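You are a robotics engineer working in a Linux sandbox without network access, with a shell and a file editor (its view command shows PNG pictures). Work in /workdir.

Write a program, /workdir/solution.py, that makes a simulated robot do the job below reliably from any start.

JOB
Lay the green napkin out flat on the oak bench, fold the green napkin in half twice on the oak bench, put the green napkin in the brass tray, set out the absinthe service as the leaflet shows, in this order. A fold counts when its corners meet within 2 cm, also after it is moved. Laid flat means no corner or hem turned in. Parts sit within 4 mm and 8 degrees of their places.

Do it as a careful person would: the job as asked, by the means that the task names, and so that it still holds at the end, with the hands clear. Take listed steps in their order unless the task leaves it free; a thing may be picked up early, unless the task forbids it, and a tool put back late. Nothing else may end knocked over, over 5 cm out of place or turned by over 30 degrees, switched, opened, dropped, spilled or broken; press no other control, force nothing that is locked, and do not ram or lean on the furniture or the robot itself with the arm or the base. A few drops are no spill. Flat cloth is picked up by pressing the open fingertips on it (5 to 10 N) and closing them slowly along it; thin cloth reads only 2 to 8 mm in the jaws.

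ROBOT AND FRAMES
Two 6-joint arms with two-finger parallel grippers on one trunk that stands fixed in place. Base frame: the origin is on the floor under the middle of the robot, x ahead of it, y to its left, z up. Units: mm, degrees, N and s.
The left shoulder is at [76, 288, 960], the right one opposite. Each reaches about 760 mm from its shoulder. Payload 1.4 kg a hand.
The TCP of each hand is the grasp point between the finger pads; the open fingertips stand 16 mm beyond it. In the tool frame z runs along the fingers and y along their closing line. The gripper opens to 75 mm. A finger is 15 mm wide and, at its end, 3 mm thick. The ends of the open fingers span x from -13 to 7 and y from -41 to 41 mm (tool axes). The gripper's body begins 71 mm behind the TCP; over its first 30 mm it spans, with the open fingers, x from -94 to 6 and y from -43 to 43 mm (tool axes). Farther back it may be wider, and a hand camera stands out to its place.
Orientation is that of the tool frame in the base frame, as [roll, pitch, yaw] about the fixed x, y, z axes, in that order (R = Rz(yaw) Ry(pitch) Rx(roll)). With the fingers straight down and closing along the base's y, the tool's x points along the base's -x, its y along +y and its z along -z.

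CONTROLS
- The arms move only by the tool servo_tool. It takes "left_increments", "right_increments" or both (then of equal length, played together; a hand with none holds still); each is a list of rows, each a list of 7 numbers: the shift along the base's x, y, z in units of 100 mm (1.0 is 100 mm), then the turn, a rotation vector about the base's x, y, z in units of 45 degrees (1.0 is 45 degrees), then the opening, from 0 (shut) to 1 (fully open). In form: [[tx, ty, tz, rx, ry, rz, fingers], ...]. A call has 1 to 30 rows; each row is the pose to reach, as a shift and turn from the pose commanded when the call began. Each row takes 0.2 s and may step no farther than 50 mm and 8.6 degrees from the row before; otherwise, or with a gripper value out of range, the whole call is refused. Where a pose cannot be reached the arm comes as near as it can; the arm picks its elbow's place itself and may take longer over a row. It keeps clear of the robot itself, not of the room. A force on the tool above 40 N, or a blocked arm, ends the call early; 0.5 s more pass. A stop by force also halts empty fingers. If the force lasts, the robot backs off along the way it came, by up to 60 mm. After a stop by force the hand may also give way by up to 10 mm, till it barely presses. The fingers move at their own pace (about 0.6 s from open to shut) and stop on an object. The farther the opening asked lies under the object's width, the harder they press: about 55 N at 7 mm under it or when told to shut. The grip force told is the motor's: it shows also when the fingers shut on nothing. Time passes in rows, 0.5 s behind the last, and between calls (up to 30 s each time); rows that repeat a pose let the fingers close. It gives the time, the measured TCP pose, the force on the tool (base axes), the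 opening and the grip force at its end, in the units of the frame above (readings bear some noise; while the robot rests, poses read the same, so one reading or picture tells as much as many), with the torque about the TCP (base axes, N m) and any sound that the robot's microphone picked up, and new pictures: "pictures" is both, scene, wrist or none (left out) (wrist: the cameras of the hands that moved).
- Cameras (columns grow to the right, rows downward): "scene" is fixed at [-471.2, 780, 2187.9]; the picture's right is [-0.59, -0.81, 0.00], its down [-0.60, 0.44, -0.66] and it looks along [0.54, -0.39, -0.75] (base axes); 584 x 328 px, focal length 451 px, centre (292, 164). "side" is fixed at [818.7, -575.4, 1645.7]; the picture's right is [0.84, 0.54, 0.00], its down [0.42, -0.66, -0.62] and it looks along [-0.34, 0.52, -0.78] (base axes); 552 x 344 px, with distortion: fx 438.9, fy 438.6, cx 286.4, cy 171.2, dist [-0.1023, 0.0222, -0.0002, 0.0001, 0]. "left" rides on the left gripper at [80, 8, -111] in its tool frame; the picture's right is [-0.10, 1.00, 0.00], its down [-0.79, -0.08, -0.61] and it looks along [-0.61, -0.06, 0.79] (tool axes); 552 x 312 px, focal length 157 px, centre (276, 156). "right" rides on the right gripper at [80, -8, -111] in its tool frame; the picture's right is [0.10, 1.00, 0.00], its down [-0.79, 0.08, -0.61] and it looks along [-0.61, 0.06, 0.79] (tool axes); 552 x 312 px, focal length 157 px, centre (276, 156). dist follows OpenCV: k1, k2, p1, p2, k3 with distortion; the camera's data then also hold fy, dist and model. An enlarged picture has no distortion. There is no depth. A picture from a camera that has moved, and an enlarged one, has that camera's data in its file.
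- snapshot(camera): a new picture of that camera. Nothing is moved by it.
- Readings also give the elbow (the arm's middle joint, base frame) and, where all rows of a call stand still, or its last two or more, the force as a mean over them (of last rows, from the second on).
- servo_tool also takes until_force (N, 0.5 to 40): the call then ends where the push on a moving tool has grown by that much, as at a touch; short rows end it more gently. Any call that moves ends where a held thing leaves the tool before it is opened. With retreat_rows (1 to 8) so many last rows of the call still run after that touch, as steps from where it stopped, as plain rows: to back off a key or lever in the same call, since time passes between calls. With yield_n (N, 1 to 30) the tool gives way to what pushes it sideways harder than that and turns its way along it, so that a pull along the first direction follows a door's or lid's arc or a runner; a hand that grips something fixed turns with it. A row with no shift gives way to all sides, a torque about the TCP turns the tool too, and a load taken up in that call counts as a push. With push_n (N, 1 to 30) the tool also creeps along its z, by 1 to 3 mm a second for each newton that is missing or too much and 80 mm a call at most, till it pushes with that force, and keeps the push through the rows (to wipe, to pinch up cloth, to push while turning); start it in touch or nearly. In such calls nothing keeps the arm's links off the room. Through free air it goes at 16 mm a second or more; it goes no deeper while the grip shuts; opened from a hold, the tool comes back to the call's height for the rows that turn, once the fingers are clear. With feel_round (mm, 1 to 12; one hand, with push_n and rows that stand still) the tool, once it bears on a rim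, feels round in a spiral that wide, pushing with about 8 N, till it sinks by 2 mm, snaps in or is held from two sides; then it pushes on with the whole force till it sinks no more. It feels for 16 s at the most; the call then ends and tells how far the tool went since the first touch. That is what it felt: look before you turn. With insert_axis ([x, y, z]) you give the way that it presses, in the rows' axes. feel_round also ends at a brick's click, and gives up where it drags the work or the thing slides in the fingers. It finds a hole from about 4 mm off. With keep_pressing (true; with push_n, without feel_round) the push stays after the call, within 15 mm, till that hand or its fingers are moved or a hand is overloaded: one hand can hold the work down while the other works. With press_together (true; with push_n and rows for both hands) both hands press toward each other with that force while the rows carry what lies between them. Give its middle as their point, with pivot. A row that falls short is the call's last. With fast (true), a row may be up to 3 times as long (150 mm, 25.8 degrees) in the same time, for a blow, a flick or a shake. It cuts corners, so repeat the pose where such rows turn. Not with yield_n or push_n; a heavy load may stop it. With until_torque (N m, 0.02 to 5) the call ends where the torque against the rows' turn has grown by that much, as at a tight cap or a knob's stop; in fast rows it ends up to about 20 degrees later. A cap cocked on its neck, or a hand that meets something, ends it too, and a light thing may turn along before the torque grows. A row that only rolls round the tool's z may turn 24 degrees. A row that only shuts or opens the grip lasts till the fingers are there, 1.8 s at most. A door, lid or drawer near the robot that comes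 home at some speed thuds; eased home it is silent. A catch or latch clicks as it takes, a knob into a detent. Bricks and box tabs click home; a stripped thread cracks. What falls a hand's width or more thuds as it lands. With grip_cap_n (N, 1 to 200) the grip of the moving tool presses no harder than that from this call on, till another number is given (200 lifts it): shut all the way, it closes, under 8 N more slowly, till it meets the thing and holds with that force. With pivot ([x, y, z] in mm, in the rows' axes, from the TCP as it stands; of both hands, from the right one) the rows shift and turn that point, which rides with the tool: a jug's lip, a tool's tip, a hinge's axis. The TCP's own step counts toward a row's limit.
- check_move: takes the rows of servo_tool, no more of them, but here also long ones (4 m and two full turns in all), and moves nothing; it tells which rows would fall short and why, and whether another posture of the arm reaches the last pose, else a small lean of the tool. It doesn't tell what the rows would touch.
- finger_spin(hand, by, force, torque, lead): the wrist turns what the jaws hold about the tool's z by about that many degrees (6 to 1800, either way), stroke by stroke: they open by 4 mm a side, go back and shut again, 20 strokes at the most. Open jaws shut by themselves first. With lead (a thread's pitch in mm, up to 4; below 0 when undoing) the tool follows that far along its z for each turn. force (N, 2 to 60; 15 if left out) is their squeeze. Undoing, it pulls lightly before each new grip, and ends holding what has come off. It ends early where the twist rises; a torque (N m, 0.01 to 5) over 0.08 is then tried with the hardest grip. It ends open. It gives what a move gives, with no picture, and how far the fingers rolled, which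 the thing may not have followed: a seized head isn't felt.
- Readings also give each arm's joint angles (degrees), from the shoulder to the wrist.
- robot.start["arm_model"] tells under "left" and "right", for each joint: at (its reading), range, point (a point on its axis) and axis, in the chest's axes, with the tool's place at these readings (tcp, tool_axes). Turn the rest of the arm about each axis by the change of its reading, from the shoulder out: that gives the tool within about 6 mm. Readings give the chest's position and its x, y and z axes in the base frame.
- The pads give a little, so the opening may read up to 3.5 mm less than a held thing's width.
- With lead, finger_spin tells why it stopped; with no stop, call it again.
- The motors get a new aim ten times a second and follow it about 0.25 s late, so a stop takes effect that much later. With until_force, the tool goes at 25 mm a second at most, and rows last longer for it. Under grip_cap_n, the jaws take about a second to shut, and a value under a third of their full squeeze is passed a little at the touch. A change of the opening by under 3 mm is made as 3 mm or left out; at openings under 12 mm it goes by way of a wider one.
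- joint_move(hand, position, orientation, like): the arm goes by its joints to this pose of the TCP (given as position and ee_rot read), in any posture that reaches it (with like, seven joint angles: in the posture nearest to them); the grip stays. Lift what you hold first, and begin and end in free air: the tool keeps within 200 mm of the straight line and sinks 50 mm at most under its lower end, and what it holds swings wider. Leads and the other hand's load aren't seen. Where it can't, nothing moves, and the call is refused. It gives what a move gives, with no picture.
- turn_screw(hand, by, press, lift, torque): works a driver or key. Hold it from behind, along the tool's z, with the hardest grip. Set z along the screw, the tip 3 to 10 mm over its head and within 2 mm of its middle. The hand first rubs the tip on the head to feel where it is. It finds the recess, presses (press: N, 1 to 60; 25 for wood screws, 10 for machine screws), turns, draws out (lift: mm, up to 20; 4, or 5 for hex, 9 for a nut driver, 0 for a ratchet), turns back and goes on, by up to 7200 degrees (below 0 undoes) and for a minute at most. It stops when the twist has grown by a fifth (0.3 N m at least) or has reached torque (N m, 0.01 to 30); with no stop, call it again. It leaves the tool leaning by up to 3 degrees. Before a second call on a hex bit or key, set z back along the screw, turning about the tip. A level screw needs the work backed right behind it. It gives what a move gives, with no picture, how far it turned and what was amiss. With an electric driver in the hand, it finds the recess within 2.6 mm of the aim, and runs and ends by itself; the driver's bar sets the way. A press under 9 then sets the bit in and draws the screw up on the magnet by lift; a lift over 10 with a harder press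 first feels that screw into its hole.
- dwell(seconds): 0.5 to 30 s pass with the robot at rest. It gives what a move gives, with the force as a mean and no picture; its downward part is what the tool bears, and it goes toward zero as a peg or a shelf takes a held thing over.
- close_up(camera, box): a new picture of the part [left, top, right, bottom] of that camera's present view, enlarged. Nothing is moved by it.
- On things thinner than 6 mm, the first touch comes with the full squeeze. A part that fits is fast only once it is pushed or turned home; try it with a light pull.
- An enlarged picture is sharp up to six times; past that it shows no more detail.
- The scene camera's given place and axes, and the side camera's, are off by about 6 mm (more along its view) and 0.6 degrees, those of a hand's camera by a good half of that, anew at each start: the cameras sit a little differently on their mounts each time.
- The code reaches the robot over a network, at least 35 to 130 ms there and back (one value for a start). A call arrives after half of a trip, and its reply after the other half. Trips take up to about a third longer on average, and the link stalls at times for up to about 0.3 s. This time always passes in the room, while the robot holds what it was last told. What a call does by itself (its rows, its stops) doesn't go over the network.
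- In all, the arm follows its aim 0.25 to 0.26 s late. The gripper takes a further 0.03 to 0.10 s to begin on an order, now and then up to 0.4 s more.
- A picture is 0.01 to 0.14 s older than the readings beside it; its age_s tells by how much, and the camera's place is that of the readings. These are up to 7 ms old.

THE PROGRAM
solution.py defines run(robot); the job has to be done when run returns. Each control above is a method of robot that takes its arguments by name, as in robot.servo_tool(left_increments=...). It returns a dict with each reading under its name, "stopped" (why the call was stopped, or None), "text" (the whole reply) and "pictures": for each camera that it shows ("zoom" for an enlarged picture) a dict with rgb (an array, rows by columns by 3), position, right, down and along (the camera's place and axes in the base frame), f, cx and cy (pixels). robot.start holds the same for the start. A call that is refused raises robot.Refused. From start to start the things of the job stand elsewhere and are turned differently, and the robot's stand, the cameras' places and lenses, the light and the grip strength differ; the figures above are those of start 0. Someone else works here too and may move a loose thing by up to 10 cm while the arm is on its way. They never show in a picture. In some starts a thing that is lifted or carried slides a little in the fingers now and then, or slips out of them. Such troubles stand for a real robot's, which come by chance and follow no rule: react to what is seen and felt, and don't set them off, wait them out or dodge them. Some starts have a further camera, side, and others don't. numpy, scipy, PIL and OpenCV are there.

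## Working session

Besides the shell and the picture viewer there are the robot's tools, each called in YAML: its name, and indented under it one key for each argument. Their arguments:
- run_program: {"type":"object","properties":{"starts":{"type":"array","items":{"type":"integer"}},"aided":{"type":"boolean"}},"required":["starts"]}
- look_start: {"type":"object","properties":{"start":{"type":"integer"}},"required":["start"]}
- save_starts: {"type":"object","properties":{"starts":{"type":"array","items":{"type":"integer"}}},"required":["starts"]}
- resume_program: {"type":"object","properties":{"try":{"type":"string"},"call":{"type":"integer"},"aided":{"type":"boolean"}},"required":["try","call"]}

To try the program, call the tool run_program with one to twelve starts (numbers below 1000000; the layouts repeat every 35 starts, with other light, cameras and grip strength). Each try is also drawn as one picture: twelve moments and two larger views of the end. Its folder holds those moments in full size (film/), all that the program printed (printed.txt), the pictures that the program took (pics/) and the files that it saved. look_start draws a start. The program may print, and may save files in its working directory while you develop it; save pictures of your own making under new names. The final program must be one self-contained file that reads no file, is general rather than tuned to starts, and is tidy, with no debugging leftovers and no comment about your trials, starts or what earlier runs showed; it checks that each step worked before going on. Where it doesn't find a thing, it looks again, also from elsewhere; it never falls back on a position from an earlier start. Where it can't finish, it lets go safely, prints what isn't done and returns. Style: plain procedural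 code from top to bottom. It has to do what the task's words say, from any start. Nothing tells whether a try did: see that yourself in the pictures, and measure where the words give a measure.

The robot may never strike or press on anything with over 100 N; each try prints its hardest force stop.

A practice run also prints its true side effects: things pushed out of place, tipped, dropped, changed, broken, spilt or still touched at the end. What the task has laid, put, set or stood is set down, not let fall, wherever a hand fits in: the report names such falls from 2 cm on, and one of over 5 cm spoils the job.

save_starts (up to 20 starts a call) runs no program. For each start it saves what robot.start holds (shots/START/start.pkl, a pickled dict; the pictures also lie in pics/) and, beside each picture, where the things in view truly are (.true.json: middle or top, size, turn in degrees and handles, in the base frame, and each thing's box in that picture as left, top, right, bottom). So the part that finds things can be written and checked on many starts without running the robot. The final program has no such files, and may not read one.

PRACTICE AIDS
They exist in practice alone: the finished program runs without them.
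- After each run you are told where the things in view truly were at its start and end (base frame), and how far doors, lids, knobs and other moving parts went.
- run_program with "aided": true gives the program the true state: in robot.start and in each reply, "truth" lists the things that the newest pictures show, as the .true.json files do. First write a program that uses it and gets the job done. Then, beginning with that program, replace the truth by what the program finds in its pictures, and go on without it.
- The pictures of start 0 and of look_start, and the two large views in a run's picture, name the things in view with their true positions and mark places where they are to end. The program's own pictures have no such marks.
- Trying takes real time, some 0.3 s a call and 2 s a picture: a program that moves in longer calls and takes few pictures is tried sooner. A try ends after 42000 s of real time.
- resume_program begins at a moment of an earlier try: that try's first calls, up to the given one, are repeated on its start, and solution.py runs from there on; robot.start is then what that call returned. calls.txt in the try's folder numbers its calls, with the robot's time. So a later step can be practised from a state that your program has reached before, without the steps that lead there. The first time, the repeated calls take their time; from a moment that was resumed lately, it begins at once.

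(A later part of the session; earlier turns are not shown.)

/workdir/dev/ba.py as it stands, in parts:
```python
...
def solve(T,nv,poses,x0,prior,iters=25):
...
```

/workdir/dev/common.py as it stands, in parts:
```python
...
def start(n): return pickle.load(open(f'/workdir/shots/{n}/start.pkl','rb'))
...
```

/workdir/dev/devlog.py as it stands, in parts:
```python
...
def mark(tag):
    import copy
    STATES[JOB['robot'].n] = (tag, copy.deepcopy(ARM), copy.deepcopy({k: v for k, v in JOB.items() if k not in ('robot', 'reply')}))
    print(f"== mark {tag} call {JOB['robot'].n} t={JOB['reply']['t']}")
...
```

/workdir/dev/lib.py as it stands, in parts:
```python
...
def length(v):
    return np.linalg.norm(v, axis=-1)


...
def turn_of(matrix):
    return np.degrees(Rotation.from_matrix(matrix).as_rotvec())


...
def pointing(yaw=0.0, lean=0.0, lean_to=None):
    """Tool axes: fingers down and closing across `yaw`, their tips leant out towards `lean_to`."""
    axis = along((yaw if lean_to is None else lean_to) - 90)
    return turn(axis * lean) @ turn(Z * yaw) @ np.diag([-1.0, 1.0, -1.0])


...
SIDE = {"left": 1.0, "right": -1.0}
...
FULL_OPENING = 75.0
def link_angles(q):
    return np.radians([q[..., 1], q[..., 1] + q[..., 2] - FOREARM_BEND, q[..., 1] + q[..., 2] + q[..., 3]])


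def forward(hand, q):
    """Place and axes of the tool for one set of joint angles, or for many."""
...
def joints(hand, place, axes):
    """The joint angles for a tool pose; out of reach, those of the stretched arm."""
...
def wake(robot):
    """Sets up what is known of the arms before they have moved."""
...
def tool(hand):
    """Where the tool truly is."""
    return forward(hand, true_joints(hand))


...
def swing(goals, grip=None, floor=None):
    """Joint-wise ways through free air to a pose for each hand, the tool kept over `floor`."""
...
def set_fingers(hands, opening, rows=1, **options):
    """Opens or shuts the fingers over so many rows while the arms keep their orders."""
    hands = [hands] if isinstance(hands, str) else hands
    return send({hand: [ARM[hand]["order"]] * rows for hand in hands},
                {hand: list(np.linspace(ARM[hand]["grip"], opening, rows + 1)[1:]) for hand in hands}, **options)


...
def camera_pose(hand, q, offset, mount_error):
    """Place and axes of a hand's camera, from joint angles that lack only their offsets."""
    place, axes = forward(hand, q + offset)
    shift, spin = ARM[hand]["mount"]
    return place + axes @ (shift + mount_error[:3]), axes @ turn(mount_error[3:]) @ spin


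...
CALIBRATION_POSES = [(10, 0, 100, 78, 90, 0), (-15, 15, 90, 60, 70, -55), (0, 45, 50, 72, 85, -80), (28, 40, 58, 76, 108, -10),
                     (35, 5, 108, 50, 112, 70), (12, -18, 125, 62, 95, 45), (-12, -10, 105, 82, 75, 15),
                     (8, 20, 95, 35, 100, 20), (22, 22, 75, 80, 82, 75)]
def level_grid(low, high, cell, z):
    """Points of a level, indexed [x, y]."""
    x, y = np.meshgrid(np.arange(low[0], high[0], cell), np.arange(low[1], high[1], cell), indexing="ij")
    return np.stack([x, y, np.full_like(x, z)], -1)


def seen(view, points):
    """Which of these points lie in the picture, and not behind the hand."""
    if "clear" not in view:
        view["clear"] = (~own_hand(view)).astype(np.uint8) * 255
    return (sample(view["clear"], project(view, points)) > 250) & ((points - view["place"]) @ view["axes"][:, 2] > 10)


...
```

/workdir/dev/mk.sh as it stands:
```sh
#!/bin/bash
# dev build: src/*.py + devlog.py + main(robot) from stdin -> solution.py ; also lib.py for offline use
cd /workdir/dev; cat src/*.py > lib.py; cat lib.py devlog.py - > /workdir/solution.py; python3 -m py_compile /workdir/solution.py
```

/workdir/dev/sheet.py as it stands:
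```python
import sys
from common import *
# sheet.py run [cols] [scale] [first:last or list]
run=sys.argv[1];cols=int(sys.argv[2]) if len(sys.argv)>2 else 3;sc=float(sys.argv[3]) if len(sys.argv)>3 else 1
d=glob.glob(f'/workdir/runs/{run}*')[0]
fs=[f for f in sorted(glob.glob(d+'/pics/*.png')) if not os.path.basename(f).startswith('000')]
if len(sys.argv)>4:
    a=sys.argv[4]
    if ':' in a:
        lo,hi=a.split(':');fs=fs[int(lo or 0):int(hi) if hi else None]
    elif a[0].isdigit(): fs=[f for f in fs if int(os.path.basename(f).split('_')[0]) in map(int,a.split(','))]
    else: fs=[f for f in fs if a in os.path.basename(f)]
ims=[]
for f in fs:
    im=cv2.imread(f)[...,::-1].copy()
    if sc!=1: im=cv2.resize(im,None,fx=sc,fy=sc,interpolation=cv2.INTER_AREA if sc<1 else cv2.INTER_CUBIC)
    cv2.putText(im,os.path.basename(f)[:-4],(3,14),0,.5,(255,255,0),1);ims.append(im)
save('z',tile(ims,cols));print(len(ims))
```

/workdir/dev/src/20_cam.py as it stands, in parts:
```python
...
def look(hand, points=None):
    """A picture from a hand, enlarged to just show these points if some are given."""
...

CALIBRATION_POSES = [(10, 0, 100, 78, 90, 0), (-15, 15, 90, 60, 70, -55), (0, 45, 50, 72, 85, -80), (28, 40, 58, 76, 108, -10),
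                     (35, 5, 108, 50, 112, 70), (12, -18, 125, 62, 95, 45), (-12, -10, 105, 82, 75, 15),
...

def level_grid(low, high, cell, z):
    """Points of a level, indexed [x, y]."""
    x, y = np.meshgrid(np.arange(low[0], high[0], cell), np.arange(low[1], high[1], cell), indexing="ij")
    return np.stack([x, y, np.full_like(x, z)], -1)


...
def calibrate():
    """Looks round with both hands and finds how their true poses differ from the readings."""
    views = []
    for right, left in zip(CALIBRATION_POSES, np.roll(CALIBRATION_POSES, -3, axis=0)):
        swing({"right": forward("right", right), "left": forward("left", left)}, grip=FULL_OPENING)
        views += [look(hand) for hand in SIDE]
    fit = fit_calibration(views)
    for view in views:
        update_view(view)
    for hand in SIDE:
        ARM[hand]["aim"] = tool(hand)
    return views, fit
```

View /workdir/view/z.png

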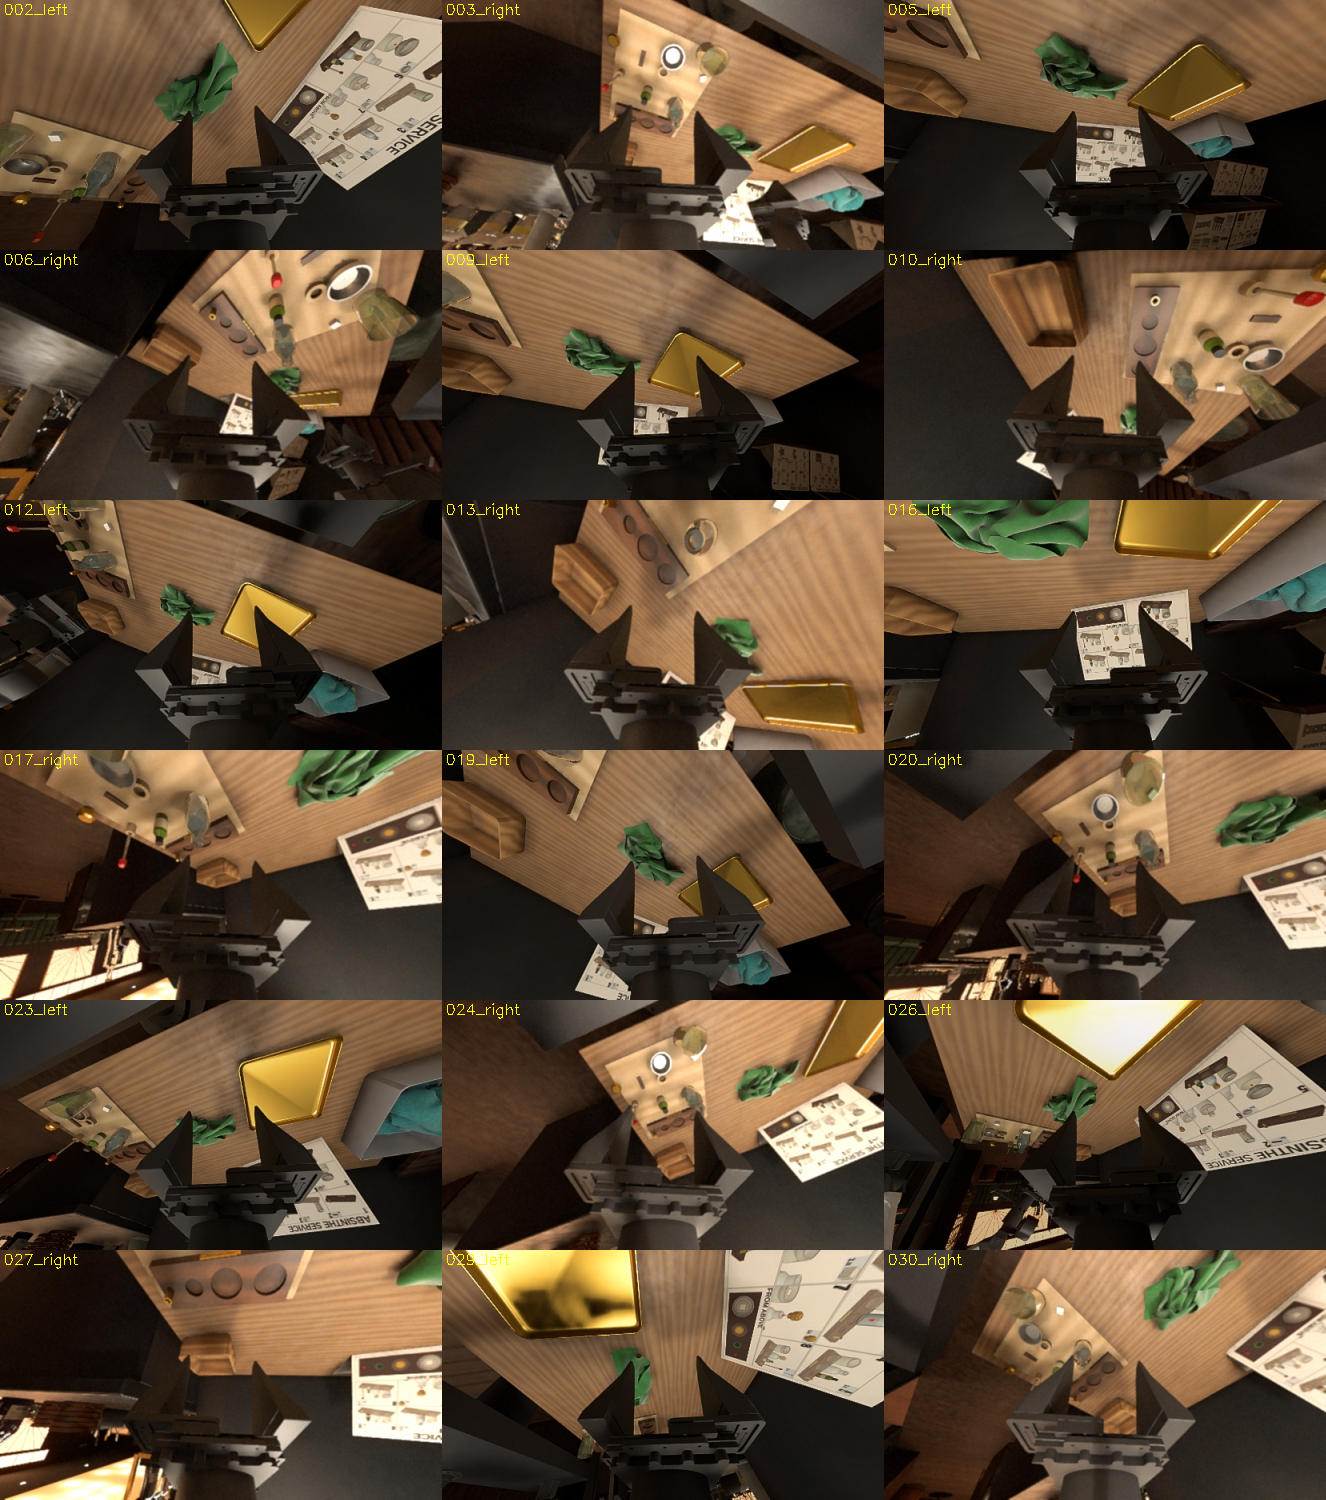

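```bash
cd /workdir/dev; cat t2.py | head -60; cat > t3.py <<'E'
from common import *
import lib
from lib import *
np.set_printoptions(precision=2,suppress=True,linewidth=160)
for h in ('right',):
    for q in CALIBRATION_POSES:
        p,R=forward(h,np.array(q,float)); print(q,p.round(0),R[:,2].round(2),np.degrees(link_angles(np.array(q,float))).round(0))
E
python3 t3.py; ls /workdir/runs/009_start0 /workdir/runs/009_start0/pics | head -30; cat /workdir/runs/009_start0/pics/002_left.json
```

```text
from ba2 import *
np.set_printoptions(precision=3,suppress=True,linewidth=150)
def fwd(hand,q):
    s=SIDE[hand];q=np.asarray(q,float)
    a,up,fore,wr=np.radians([-s*q[...,0],q[...,1],q[...,1]+q[...,2]-13.76,q[...,1]+q[...,2]+q[...,3]])
    r=20+264*np.sin(up)+252.2*np.sin(fore)+74*np.sin(wr);h=264*np.cos(up)+252.2*np.cos(fore)+74*np.cos(wr)
    R=(Rot.from_euler('ZYX',np.stack([a,wr,np.radians(-s*(q[...,4]-90))],-1))*Rot.from_rotvec(np.radians(-s*q[...,5:])*Z)).as_matrix()
    return np.stack([60+r*np.cos(a),300*s+r*np.sin(a),960.2+h],-1)+R@[44,0,166.3],R
mp,mR=mount('right')
for n in (0,1,2):
    log=pickle.load(open(f'../runs/007_start{n}/log.pkl','rb'))[1:]
    Q=np.array([joints('right',l[1]['right_position'],Rot.from_euler('xyz',l[1]['right_ee_rot'],degrees=True).as_matrix()) for l in log])
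    D=np.clip(np.diff(Q,axis=0)/.3,-1,1);Q=Q[1:]
    T,_=pickle.load(open(f'tr{n}.pkl','rb'));nv=len(Q)
    TQ=np.array([torques('right',q) for q in Q])
    def poses(x):
        P,R=fwd('right',Q+x[:6]+x[12:18]*TQ+x[18:24]*D+x[24:30]*np.tanh(TQ/.05)+x[30:].reshape(-1,6))
        return P+R@(mp+x[6:9]),R@from_rotvec(x[9:12])@mR
    sig=np.r_[[2]*6,[3]*3,[.3]*3,[.2,.2,.2,1,1,1],[.3]*6,[.3]*6,[.12]*(6*nv)]
    x,e,H,pts=solve2(T,poses,np.zeros(len(sig)),np.diag(1/sig**2))
    E=x[18:24]*D+x[24:30]*np.tanh(TQ/.05)+x[30:].reshape(-1,6)
    for j,bins in ((1,[-9,0,2,5,20]),(3,[-9,-.2,0,.2,.4,9]),(4,[-9,-.1,-.03,.03,.1,9])):
        o=f'{n} j{j} '
        for a,b in zip(bins,bins[1:]):
            m=(TQ[:,j]>a)&(TQ[:,j]<=b)
            o+=f' | {a}..{b}: '+' '.join(f'{E[m&(D[:,j]*s>0),j].mean():.2f}' if (m&(D[:,j]*s>0)).any() else '--' for s in (-1,1))
        print(o)
    z=pts[:,2];m=(abs(pts[:,0]-500)<350)&(abs(pts[:,1])<600)
    print(np.histogram(z[m],np.arange(715,770,3))[0])
(10, 0, 100, 78, 90, 0) [ 292. -259.  999.] [ 0.03  0.01 -1.  ] [  0.  86. 178.]
(-15, 15, 90, 60, 70, -55) [ 432. -376.  969.] [ 0.32  0.27 -0.91] [ 15.  91. 165.]
(0, 45, 50, 72, 85, -80) [ 563. -329.  946.] [ 0.22  0.09 -0.97] [ 45.  81. 167.]
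(28, 40, 58, 76, 108, -10) [ 460. -154.  955.] [ 0.23 -0.23 -0.95] [ 40.  84. 174.]
(35, 5, 108, 50, 112, 70) [ 359. -120.  945.] [ 0.44 -0.15 -0.89] [  5.  99. 163.]
(12, -18, 125, 62, 95, 45) [ 258. -241.  953.] [ 0.2  -0.05 -0.98] [-18.  93. 169.]
(-12, -10, 105, 82, 75, 15) [ 260. -287. 1025.] [ 0.1   0.24 -0.96] [-10.  81. 177.]
(8, 20, 95, 35, 100, 20) [ 500. -252.  930.] [ 0.51 -0.1  -0.85] [ 20. 101. 150.]
(22, 22, 75, 80, 82, 75) [ 379. -101. 1002.] [-0.    0.15 -0.99] [ 22.  83. 177.]
/workdir/runs/009_start0:
calls.txt
film
film.png
log.pkl
pics
printed.txt
solution.py

/workdir/runs/009_start0/pics:
000_left.json
000_left.png
000_right.json
000_right.png
000_scene.json
000_scene.png
000_side.json
000_side.png
002_left.json
002_left.png
003_right.json
003_right.png
005_left.json
005_left.png
006_right.json
006_right.png
009_left.json
009_left.png
010_right.json
010_right.png
{"position": [372.7, 183.7, 1057.9], "right": [0.622, 0.7144, 0.3205], "down": [0.4504, -0.6613, 0.5999], "along": [0.6405, -0.2287, -0.733], "f": 156.8, "cx": 276.0, "cy": 156.0, "age_s": 0.09}
```

```bash
cd /workdir/dev; cat > t3.py <<'E'
from common import *
import lib
from lib import *
np.set_printoptions(precision=2,suppress=True,linewidth=160)
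class R: start=start(0)
wake(R)
print({(round(start(n)['pictures'][h]['f'],1)) for n in range(35) for h in SIDE})
rng=np.random.default_rng(0)
h='right'
grid=level_grid((200,-400),(700,400),25,735.).reshape(-1,3)
def jac(q,cam=True):
    def pose(x):
        return camera_pose(h,q,x[:6],x[6:]) if cam else forward(h,q+x[:6])
    p,A=pose(np.zeros(12));J=[]
    for d in np.eye(12)*.01:
        p2,A2=pose(d);J.append(np.r_[p2-p,turn_of(A2@A.T)]/.01)
    return np.array(J).T,p,A
C=[]
while len(C)<2500:
    q=rng.uniform([-25,-35,45,-20,50,-112],[45,60,140,82,130,112]).round()
    p,A=forward(h,q)
    if not(230<p[0]<590 and -470<p[1]<-110 and 935<p[2]<1150) or A[2,2]>-.6: continue
    body=p+np.array([[x,y,z] for x in(-94,90) for y in(-45,45) for z in(-71,-130)])@A.T
    if body[:,1].max()>-45 or body[:,2].min()<935 or body[:,0].min()<150: continue
    cp,cA=camera_pose(h,q,np.zeros(6),np.zeros(6))
    v=dict(place=cp,axes=cA,f=156.8,centre=np.array([275.5,155.5]),rgb=np.zeros((312,552,3),np.uint8),tool=(p,A),opening=75)
    vis=seen(v,grid)&(length(grid-cp)<2.0*(cp[2]-735))
    if vis.mean()<.33: continue
    J,_,_=jac(q)
    s=(cp[2]-735)/330
    W=np.r_[[1/(.8*s)]*3,[1/.12]*3]
    C.append((q,J*W[:,None],vis.mean()))
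work=[joints(h,np.array([x,y,z],float),pointing(yaw,lean)) for x,y,z,yaw,lean in[(300,-200,790,0,0),(300,-380,790,0,0),(520,-200,800,0,10),(520,-340,850,0,10),(400,0,750,30,10),(520,50,750,30,25),(280,50,750,30,0)]]
JW=np.concatenate([jac(q,False)[0]*np.r_[1,1,1,2,2,2][:,None] for q in work])
P0=np.diag(1/np.r_[[1.5]*6,[.7]*3,[.25]*3]**2)
def cost(S): return np.sqrt(np.trace(JW@np.linalg.solve(P0+sum(J.T@J for J in S),JW.T))/len(work))
old=[jac(np.array(q,float))[0]*np.r_[[1/.8]*3,[1/.12]*3][:,None] for q in CALIBRATION_POSES]
print('old',cost(old))
sel=list(rng.choice(len(C),12))
for it in range(3):
    for k in range(12):
        rest=[C[i][1] for j,i in enumerate(sel) if j!=k];H=[np.linalg.cholesky(sum(J.T@J for J in rest)+1e-9*np.eye(12)).T]
        Q=np.array([C[i][0] for j,i in enumerate(sel) if j!=k])
        sel[k]=int(np.argmin([cost(H+[c[1]])*(1+.03*(length((Q-c[0])*[1,1,1,1,1,.3]).min()<30))-.05*c[2] for c in C]))
    print(cost([C[i][1] for i in sel]))
# order: nearest-neighbour tour
left=sel[:];cur=np.array([10,0,100,78,90,0]);out=[]
while left:
    i=min(left,key=lambda i:abs((C[i][0]-cur)*[1,1,1,1,1,.7]).max());left.remove(i);cur=C[i][0];out.append(i)
for i in out:
    q=C[i][0];p,A=forward(h,q);print(tuple(q.astype(int).tolist()),p.round(0),A[:,2].round(2),np.degrees(link_angles(q)).round(0),round(C[i][2],2))
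E
time python3 t3.py
```

```text
{156.8}
old 0.9032976472629584
0.7047922917566848
0.6920429681815501
0.6920429681815501
(12, 24, 78, 78, 53, 31) [ 370. -113. 1016.] [-0.13  0.59 -0.8 ] [ 24.  88. 180.] 0.76
(15, 6, 105, 58, 53, 25) [ 316. -112.  991.] [-0.01  0.62 -0.78] [  6.  97. 169.] 0.74
(-7, -7, 97, 81, 51, -4) [ 292. -225. 1073.] [ 0.2   0.61 -0.77] [ -7.  76. 171.] 0.79
(10, 24, 87, 45, 54, -95) [ 518. -156.  957.] [ 0.22  0.64 -0.74] [ 24.  97. 156.] 0.4
(-9, -7, 83, 80, 55, -112) [ 387. -289. 1133.] [ 0.42  0.51 -0.75] [ -7.  62. 156.] 0.74
(28, -34, 108, 63, 89, -99) [ 309. -213. 1133.] [ 0.59  0.34 -0.73] [-34.  60. 137.] 0.85
(45, -13, 134, 50, 121, -98) [ 315. -219.  952.] [ 0.46 -0.27 -0.85] [-13. 107. 171.] 0.72
(30, 24, 82, 76, 118, -109) [ 452. -206.  990.] [ 0.21 -0.42 -0.88] [ 24.  92. 182.] 0.6
(43, 3, 101, 57, 129, 29) [ 354. -146. 1005.] [ 0.61 -0.29 -0.73] [  3.  90. 161.] 0.49
(30, 40, 62, 70, 122, 33) [ 472. -140.  940.] [ 0.37 -0.4  -0.84] [ 40.  88. 172.] 0.36
(-20, 35, 70, 80, 55, 111) [ 502. -323.  984.] [ 0.13  0.56 -0.82] [ 35.  91. 185.] 0.6
(9, -9, 132, 16, 54, 72) [ 363. -119.  990.] [ 0.43  0.66 -0.61] [ -9. 109. 139.] 0.53
real	0m13.508s
user	0m13.323s
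sys	0m0.245s
```

```bash
cd /workdir/dev; python3 - <<'E'
import re
s=open('src/20_cam.py').read()
a=s.index('CALIBRATION_POSES = ');b=s.index('def level_grid')
s=s[:a]+'''CALIBRATION_POSES = [(12, 24, 78, 78, 60, 31), (10, 2, 105, 62, 58, 25), (-7, -7, 97, 81, 58, -30), (10, 24, 87, 45, 60, -95),
                     (-9, -7, 83, 80, 60, -110), (28, -34, 108, 63, 89, -99), (42, -13, 132, 52, 118, -98), (30, 24, 82, 76, 115, -60),
                     (38, 3, 101, 60, 120, 29), (28, 40, 62, 70, 115, 45), (-15, 35, 70, 80, 60, 108), (9, -9, 125, 40, 70, 72)]


'''+s[b:]
s=s.replace("np.roll(CALIBRATION_POSES, -3, axis=0)","np.roll(CALIBRATION_POSES, -6, axis=0)")
open('src/20_cam.py','w').write(s)
E
./mk.sh <<'E'
def main(robot):
    wake(robot)
    for right, left in zip(CALIBRATION_POSES, np.roll(CALIBRATION_POSES, -6, axis=0)):
        swing({"right": forward("right", right), "left": forward("left", left)}, grip=FULL_OPENING)
        for hand in SIDE: look(hand)
    swing({"right": (np.array([380,-120,930.]),pointing(50,0)), "left": (np.array([380,150,930.]),pointing(0,0))})
    for o in (75,30,0):
        set_fingers(list(SIDE),o)
        for hand in SIDE:
            p,A=tool(hand)
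            look(hand,p+np.array([[x,y,z] for x in(-25,15) for y in(-o/2-12,o/2+12) for z in(-10,22)])@A.T)
    mark('end')
E
python3 - <<'E'
import sys;sys.path.insert(0,'/workdir/dev')
from lib import *
for q in CALIBRATION_POSES: print(forward('right',np.array(q,float))[0].round(0),end=' ')
E
```

```text
[ 373. -128. 1002.] [ 319. -149. 1001.] [ 297. -259. 1052.] [ 524. -172.  952.] [ 385. -304. 1128.] [ 309. -213. 1133.] [ 317. -225.  954.] [ 416. -216.  984.] [ 346. -159.  992.] [ 472. -129.  930.] [ 497. -293.  973.] [ 342. -158.  965.] 
```

run_program:
  starts: [0,39,48,60,81,94]

```text
start 0: the program ran to its end; ended at 47 s after 46 calls; force stops 0; side effects: none; picture: runs/010_start0/film.png
truly, at the start (base frame, mm): green napkin middle [499.0, 104.0, 758.0], its own corners [[436.0, 115.0, 736.0], [488.0, -4.0, 736.0], [492.0, 109.0, 806.0], [510.0, 226.0, 736.0]], 18% lying open; oak bench top [587.0, 220.0, 735.0], turned -90.0 degrees; linen tray top [439.0, 413.0, 739.0], turned -93.0 degrees; walnut serving plank middle [515.0, -259.0, 766.0], turned -91.0 degrees; reservoir glass middle [247.0, -173.0, 789.0], turned 176.0 degrees; small carafe middle [411.0, -188.0, 800.0], turned -63.0 degrees; absinthe miniature middle [394.0, -285.0, 784.0], turned -148.0 degrees; dripper bowl middle [282.0, -248.0, 756.0], turned -173.0 degrees; absinthe sugar cube middle [304.0, -149.0, 752.0], turned -151.0 degrees; carafe stopper middle [294.0, -391.0, 759.0], turned 71.0 degrees; stirrer middle [369.0, -371.0, 803.0], turned -91.0 degrees; absinthe board middle [401.0, -258.0, 753.0], turned -91.0 degrees; brass tray middle [439.0, 413.0, 746.0], turned -93.0 degrees
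truly, at the end (base frame, mm): green napkin middle [499.0, 104.0, 758.0], its own corners [[436.0, 115.0, 736.0], [488.0, -4.0, 736.0], [492.0, 109.0, 806.0], [510.0, 226.0, 736.0]], 18% lying open; oak bench top [587.0, 220.0, 735.0], turned -90.0 degrees; linen tray top [439.0, 413.0, 739.0], turned -93.0 degrees; walnut serving plank middle [515.0, -259.0, 766.0], turned -91.0 degrees; reservoir glass middle [247.0, -173.0, 789.0], turned 176.0 degrees; small carafe middle [411.0, -188.0, 800.0], turned -63.0 degrees; absinthe miniature middle [394.0, -285.0, 784.0], turned -148.0 degrees; dripper bowl middle [282.0, -248.0, 756.0], turned -173.0 degrees; absinthe sugar cube middle [304.0, -149.0, 752.0], turned -151.0 degrees; carafe stopper middle [294.0, -391.0, 759.0], turned 71.0 degrees; stirrer middle [369.0, -371.0, 803.0], turned -91.0 degrees; absinthe board middle [401.0, -258.0, 753.0], turned -91.0 degrees; brass tray middle [439.0, 413.0, 746.0], turned -93.0 degrees
== mark end call 46 t=46.8

start 39: the program ran to its end; ended at 49 s after 46 calls; force stops 0; side effects: none; picture: runs/010_start39/film.png
truly, at the start (base frame, mm): green napkin middle [499.0, 54.0, 758.0], its own corners [[436.0, 65.0, 736.0], [488.0, -54.0, 736.0], [492.0, 59.0, 806.0], [510.0, 176.0, 736.0]], 18% lying open; oak bench top [587.0, 170.0, 735.0], turned -90.0 degrees; linen tray top [387.0, 324.0, 739.0], turned -74.0 degrees; walnut serving plank middle [527.0, -312.0, 766.0], turned -90.0 degrees; reservoir glass middle [422.0, -111.0, 761.0], turned -13.0 degrees; small carafe middle [427.0, -301.0, 800.0], turned -90.0 degrees; absinthe miniature middle [431.0, -404.0, 784.0], turned 134.0 degrees; dripper bowl middle [303.0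, -232.0, 756.0], turned 150.0 degrees; absinthe sugar cube middle [374.0, -320.0, 752.0], turned -172.0 degrees; carafe stopper middle [266.0, -353.0, 759.0], turned -127.0 degrees; stirrer middle [382.0, -423.0, 803.0], turned -90.0 degrees; brass tray middle [387.0, 324.0, 746.0], turned -74.0 degrees; absinthe board middle [412.0, -311.0, 753.0], turned -90.0 degrees
truly, at the end (base frame, mm): green napkin middle [499.0, 54.0, 758.0], its own corners [[436.0, 65.0, 736.0], [488.0, -54.0, 736.0], [492.0, 59.0, 806.0], [510.0, 176.0, 736.0]], 18% lying open; oak bench top [587.0, 170.0, 735.0], turned -90.0 degrees; linen tray top [387.0, 324.0, 739.0], turned -74.0 degrees; walnut serving plank middle [527.0, -312.0, 766.0], turned -90.0 degrees; reservoir glass middle [422.0, -111.0, 761.0], turned -13.0 degrees; small carafe middle [427.0, -301.0, 800.0], turned -90.0 degrees; absinthe miniature middle [431.0, -404.0, 784.0], turned 134.0 degrees; dripper bowl middle [303.0, -232.0, 756.0], turned 150.0 degrees; absinthe sugar cube middle [374.0, -320.0, 752.0], turned -172.0 degrees; carafe stopper middle [266.0, -353.0, 759.0], turned -127.0 degrees; stirrer middle [382.0, -423.0, 803.0], turned -90.0 degrees; brass tray middle [387.0, 324.0, 746.0], turned -74.0 degrees; absinthe board middle [412.0, -311.0, 753.0], turned -90.0 degrees
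== mark end call 46 t=48.7

start 48: the program ran to its end; ended at 47 s after 46 calls; force stops 0; side effects: none; picture: runs/010_start48/film.png
truly, at the start (base frame, mm): green napkin middle [449.0, 4.0, 758.0], its own corners [[386.0, 15.0, 736.0], [438.0, -104.0, 736.0], [442.0, 9.0, 806.0], [460.0, 126.0, 736.0]], 18% lying open; oak bench top [537.0, 120.0, 735.0], turned -90.0 degrees; linen tray top [336.0, 347.0, 739.0], turned -114.0 degrees; walnut serving plank middle [478.0, -359.0, 766.0], turned -91.0 degrees; reservoir glass middle [359.0, -404.0, 789.0], turned 163.0 degrees; small carafe middle [225.0, -403.0, 800.0], turned 10.0 degrees; absinthe miniature middle [309.0, -297.0, 784.0], turned -178.0 degrees; dripper bowl middle [241.0, -277.0, 756.0], turned -135.0 degrees; absinthe sugar cube middle [218.0, -488.0, 752.0], turned -35.0 degrees; carafe stopper middle [274.0, -476.0, 759.0], turned 147.0 degrees; stirrer middle [332.0, -471.0, 803.0], turned -91.0 degrees; absinthe board middle [363.0, -358.0, 753.0], turned -91.0 degrees; brass tray middle [336.0, 347.0, 746.0], turned -114.0 degrees
truly, at the end (base frame, mm): green napkin middle [449.0, 4.0, 758.0], its own corners [[386.0, 15.0, 736.0], [438.0, -104.0, 736.0], [442.0, 9.0, 806.0], [460.0, 126.0, 736.0]], 18% lying open; oak bench top [537.0, 120.0, 735.0], turned -90.0 degrees; linen tray top [336.0, 347.0, 739.0], turned -114.0 degrees; walnut serving plank middle [478.0, -359.0, 766.0], turned -91.0 degrees; reservoir glass middle [359.0, -404.0, 789.0], turned 163.0 degrees; small carafe middle [225.0, -403.0, 800.0], turned 10.0 degrees; absinthe miniature middle [309.0, -297.0, 784.0], turned -178.0 degrees; dripper bowl middle [241.0, -277.0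, 756.0], turned -135.0 degrees; absinthe sugar cube middle [218.0, -488.0, 752.0], turned -35.0 degrees; carafe stopper middle [274.0, -476.0, 759.0], turned 147.0 degrees; stirrer middle [332.0, -471.0, 803.0], turned -91.0 degrees; brass tray middle [336.0, 347.0, 746.0], turned -114.0 degrees; absinthe board middle [363.0, -358.0, 753.0], turned -91.0 degrees; small wooden bin middle [715.0, -366.0, 772.0], turned -123.0 degrees
== mark end call 46 t=47.1

start 60: the program ran to its end; ended at 47 s after 46 calls; force stops 0; side effects: none; picture: runs/010_start60/film.png
truly, at the start (base frame, mm): green napkin middle [549.0, 54.0, 758.0], its own corners [[486.0, 65.0, 736.0], [538.0, -54.0, 736.0], [542.0, 59.0, 806.0], [560.0, 176.0, 736.0]], 18% lying open; oak bench top [637.0, 170.0, 735.0], turned -90.0 degrees; linen tray top [455.0, 392.0, 739.0], turned -119.0 degrees; walnut serving plank middle [566.0, -314.0, 766.0], turned -90.0 degrees; reservoir glass middle [453.0, -185.0, 789.0], turned 175.0 degrees; small carafe middle [431.0, -276.0, 800.0], turned -21.0 degrees; absinthe miniature middle [295.0, -312.0, 784.0], turned -25.0 degrees; dripper bowl middle [364.0, -171.0, 754.0], turned 72.0 degrees; absinthe sugar cube middle [382.0, -427.0, 752.0], turned -98.0 degrees; carafe stopper middle [292.0, -187.0, 759.0], turned 112.0 degrees; stirrer middle [421.0, -425.0, 803.0], turned -90.0 degrees; absinthe board middle [451.0, -313.0, 753.0], turned -90.0 degrees
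truly, at the end (base frame, mm): green napkin middle [549.0, 54.0, 758.0], its own corners [[486.0, 65.0, 736.0], [538.0, -54.0, 736.0], [542.0, 59.0, 806.0], [560.0, 176.0, 736.0]], 18% lying open; oak bench top [637.0, 170.0, 735.0], turned -90.0 degrees; linen tray top [455.0, 392.0, 739.0], turned -119.0 degrees; walnut serving plank middle [566.0, -314.0, 766.0], turned -90.0 degrees; reservoir glass middle [453.0, -185.0, 789.0], turned 175.0 degrees; small carafe middle [431.0, -276.0, 800.0], turned -21.0 degrees; absinthe miniature middle [295.0, -312.0, 784.0], turned -25.0 degrees; dripper bowl middle [364.0, -171.0, 754.0], turned 72.0 degrees; carafe stopper middle [292.0, -187.0, 759.0], turned 112.0 degrees; stirrer middle [421.0, -425.0, 803.0], turned -90.0 degrees; absinthe board middle [451.0, -313.0, 753.0], turned -90.0 degrees; brass tray middle [455.0, 392.0, 746.0], turned -119.0 degrees
== mark end call 46 t=47.1

start 81: the program ran to its end; ended at 51 s after 46 calls; force stops 0; side effects: none; picture: runs/010_start81/film.png
truly, at the start (base frame, mm): green napkin middle [501.0, 104.0, 758.0], its own corners [[436.0, 114.0, 736.0], [488.0, -4.0, 736.0], [502.0, 130.0, 801.0], [520.0, 221.0, 736.0]], 19% lying open; oak bench top [587.0, 220.0, 735.0], turned -90.0 degrees; linen tray top [402.0, 328.0, 739.0], turned -107.0 degrees; walnut serving plank middle [495.0, -257.0, 766.0], turned -87.0 degrees; reservoir glass middle [387.0, -63.0, 761.0], turned 2.0 degrees; small carafe middle [397.0, -209.0, 800.0], turned -7.0 degrees; absinthe miniature middle [291.0, -393.0, 784.0], turned 18.0 degrees; dripper bowl middle [245.0, -140.0, 756.0], turned -104.0 degrees; absinthe sugar cube middle [420.0, -380.0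, 752.0], turned -84.0 degrees; carafe stopper middle [222.0, -371.0, 759.0], turned -76.0 degrees; stirrer middle [357.0, -377.0, 804.0], turned -87.0 degrees; brass tray middle [402.0, 328.0, 746.0], turned -107.0 degrees; absinthe board middle [381.0, -263.0, 753.0], turned -87.0 degrees
truly, at the end (base frame, mm): green napkin middle [501.0, 104.0, 758.0], its own corners [[436.0, 114.0, 736.0], [488.0, -4.0, 736.0], [502.0, 130.0, 801.0], [520.0, 221.0, 736.0]], 19% lying open; oak bench top [587.0, 220.0, 735.0], turned -90.0 degrees; linen tray top [402.0, 328.0, 739.0], turned -107.0 degrees; walnut serving plank middle [495.0, -257.0, 766.0], turned -87.0 degrees; reservoir glass middle [387.0, -63.0, 761.0], turned 2.0 degrees; small carafe middle [397.0, -209.0, 800.0], turned -7.0 degrees; absinthe miniature middle [291.0, -393.0, 784.0], turned 18.0 degrees; dripper bowl middle [245.0, -140.0, 756.0], turned -104.0 degrees; absinthe sugar cube middle [420.0, -380.0, 752.0], turned -84.0 degrees; carafe stopper middle [222.0, -371.0, 759.0], turned -76.0 degrees; stirrer middle [357.0, -377.0, 804.0], turned -87.0 degrees; absinthe board middle [381.0, -263.0, 753.0], turned -87.0 degrees; brass tray middle [402.0, 328.0, 746.0], turned -107.0 degrees; small wooden bin middle [751.0, -300.0, 772.0], turned -112.0 degrees
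== mark end call 46 t=50.3

start 94: the program ran to its end; ended at 50 s after 46 calls; force stops 0; side effects: none; picture: runs/010_start94/film.png
truly, at the start (base frame, mm): green napkin middle [499.0, 104.0, 758.0], its own corners [[436.0, 115.0, 736.0], [488.0, -4.0, 736.0], [492.0, 109.0, 806.0], [510.0, 226.0, 736.0]], 18% lying open; oak bench top [587.0, 220.0, 735.0], turned -90.0 degrees; linen tray top [430.0, 465.0, 739.0], turned -79.0 degrees; walnut serving plank middle [513.0, -288.0, 766.0], turned 81.0 degrees; reservoir glass middle [405.0, -132.0, 789.0], turned -125.0 degrees; small carafe middle [408.0, -288.0, 800.0], turned -160.0 degrees; absinthe miniature middle [234.0, -296.0, 784.0], turned 57.0 degrees; dripper bowl middle [323.0, -166.0, 756.0], turned -92.0 degrees; absinthe sugar cube middle [252.0, -164.0, 752.0], turned -126.0 degrees; carafe stopper middle [316.0, -378.0, 759.0], turned 35.0 degrees; stirrer middle [360.0, -365.0, 803.0], turned -92.0 degrees; absinthe board middle [394.0, -254.0, 753.0], turned -92.0 degrees; brass tray middle [430.0, 465.0, 746.0], turned -79.0 degrees
truly, at the end (base frame, mm): green napkin middle [499.0, 104.0, 758.0], its own corners [[436.0, 115.0, 736.0], [488.0, -4.0, 736.0], [492.0, 109.0, 806.0], [510.0, 226.0, 736.0]], 18% lying open; oak bench top [587.0, 220.0, 735.0], turned -90.0 degrees; linen tray top [430.0, 465.0, 739.0], turned -79.0 degrees; walnut serving plank middle [513.0, -288.0, 766.0], turned 81.0 degrees; reservoir glass middle [405.0, -132.0, 789.0], turned -125.0 degrees; small carafe middle [408.0, -288.0, 800.0], turned -160.0 degrees; absinthe miniature middle [234.0, -296.0, 784.0], turned 57.0 degrees; dripper bowl middle [323.0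, -166.0, 756.0], turned -92.0 degrees; absinthe sugar cube middle [252.0, -164.0, 752.0], turned -126.0 degrees; carafe stopper middle [316.0, -378.0, 759.0], turned 35.0 degrees; stirrer middle [360.0, -365.0, 803.0], turned -92.0 degrees; absinthe board middle [394.0, -254.0, 753.0], turned -92.0 degrees; brass tray middle [430.0, 465.0, 746.0], turned -79.0 degrees; small wooden bin middle [764.0, -280.0, 772.0], turned -86.0 degrees
== mark end call 46 t=49.5
```

```bash
cd /workdir/dev; python3 sheet.py 010_start39 3 0.7 zoom
```

```text
6
```

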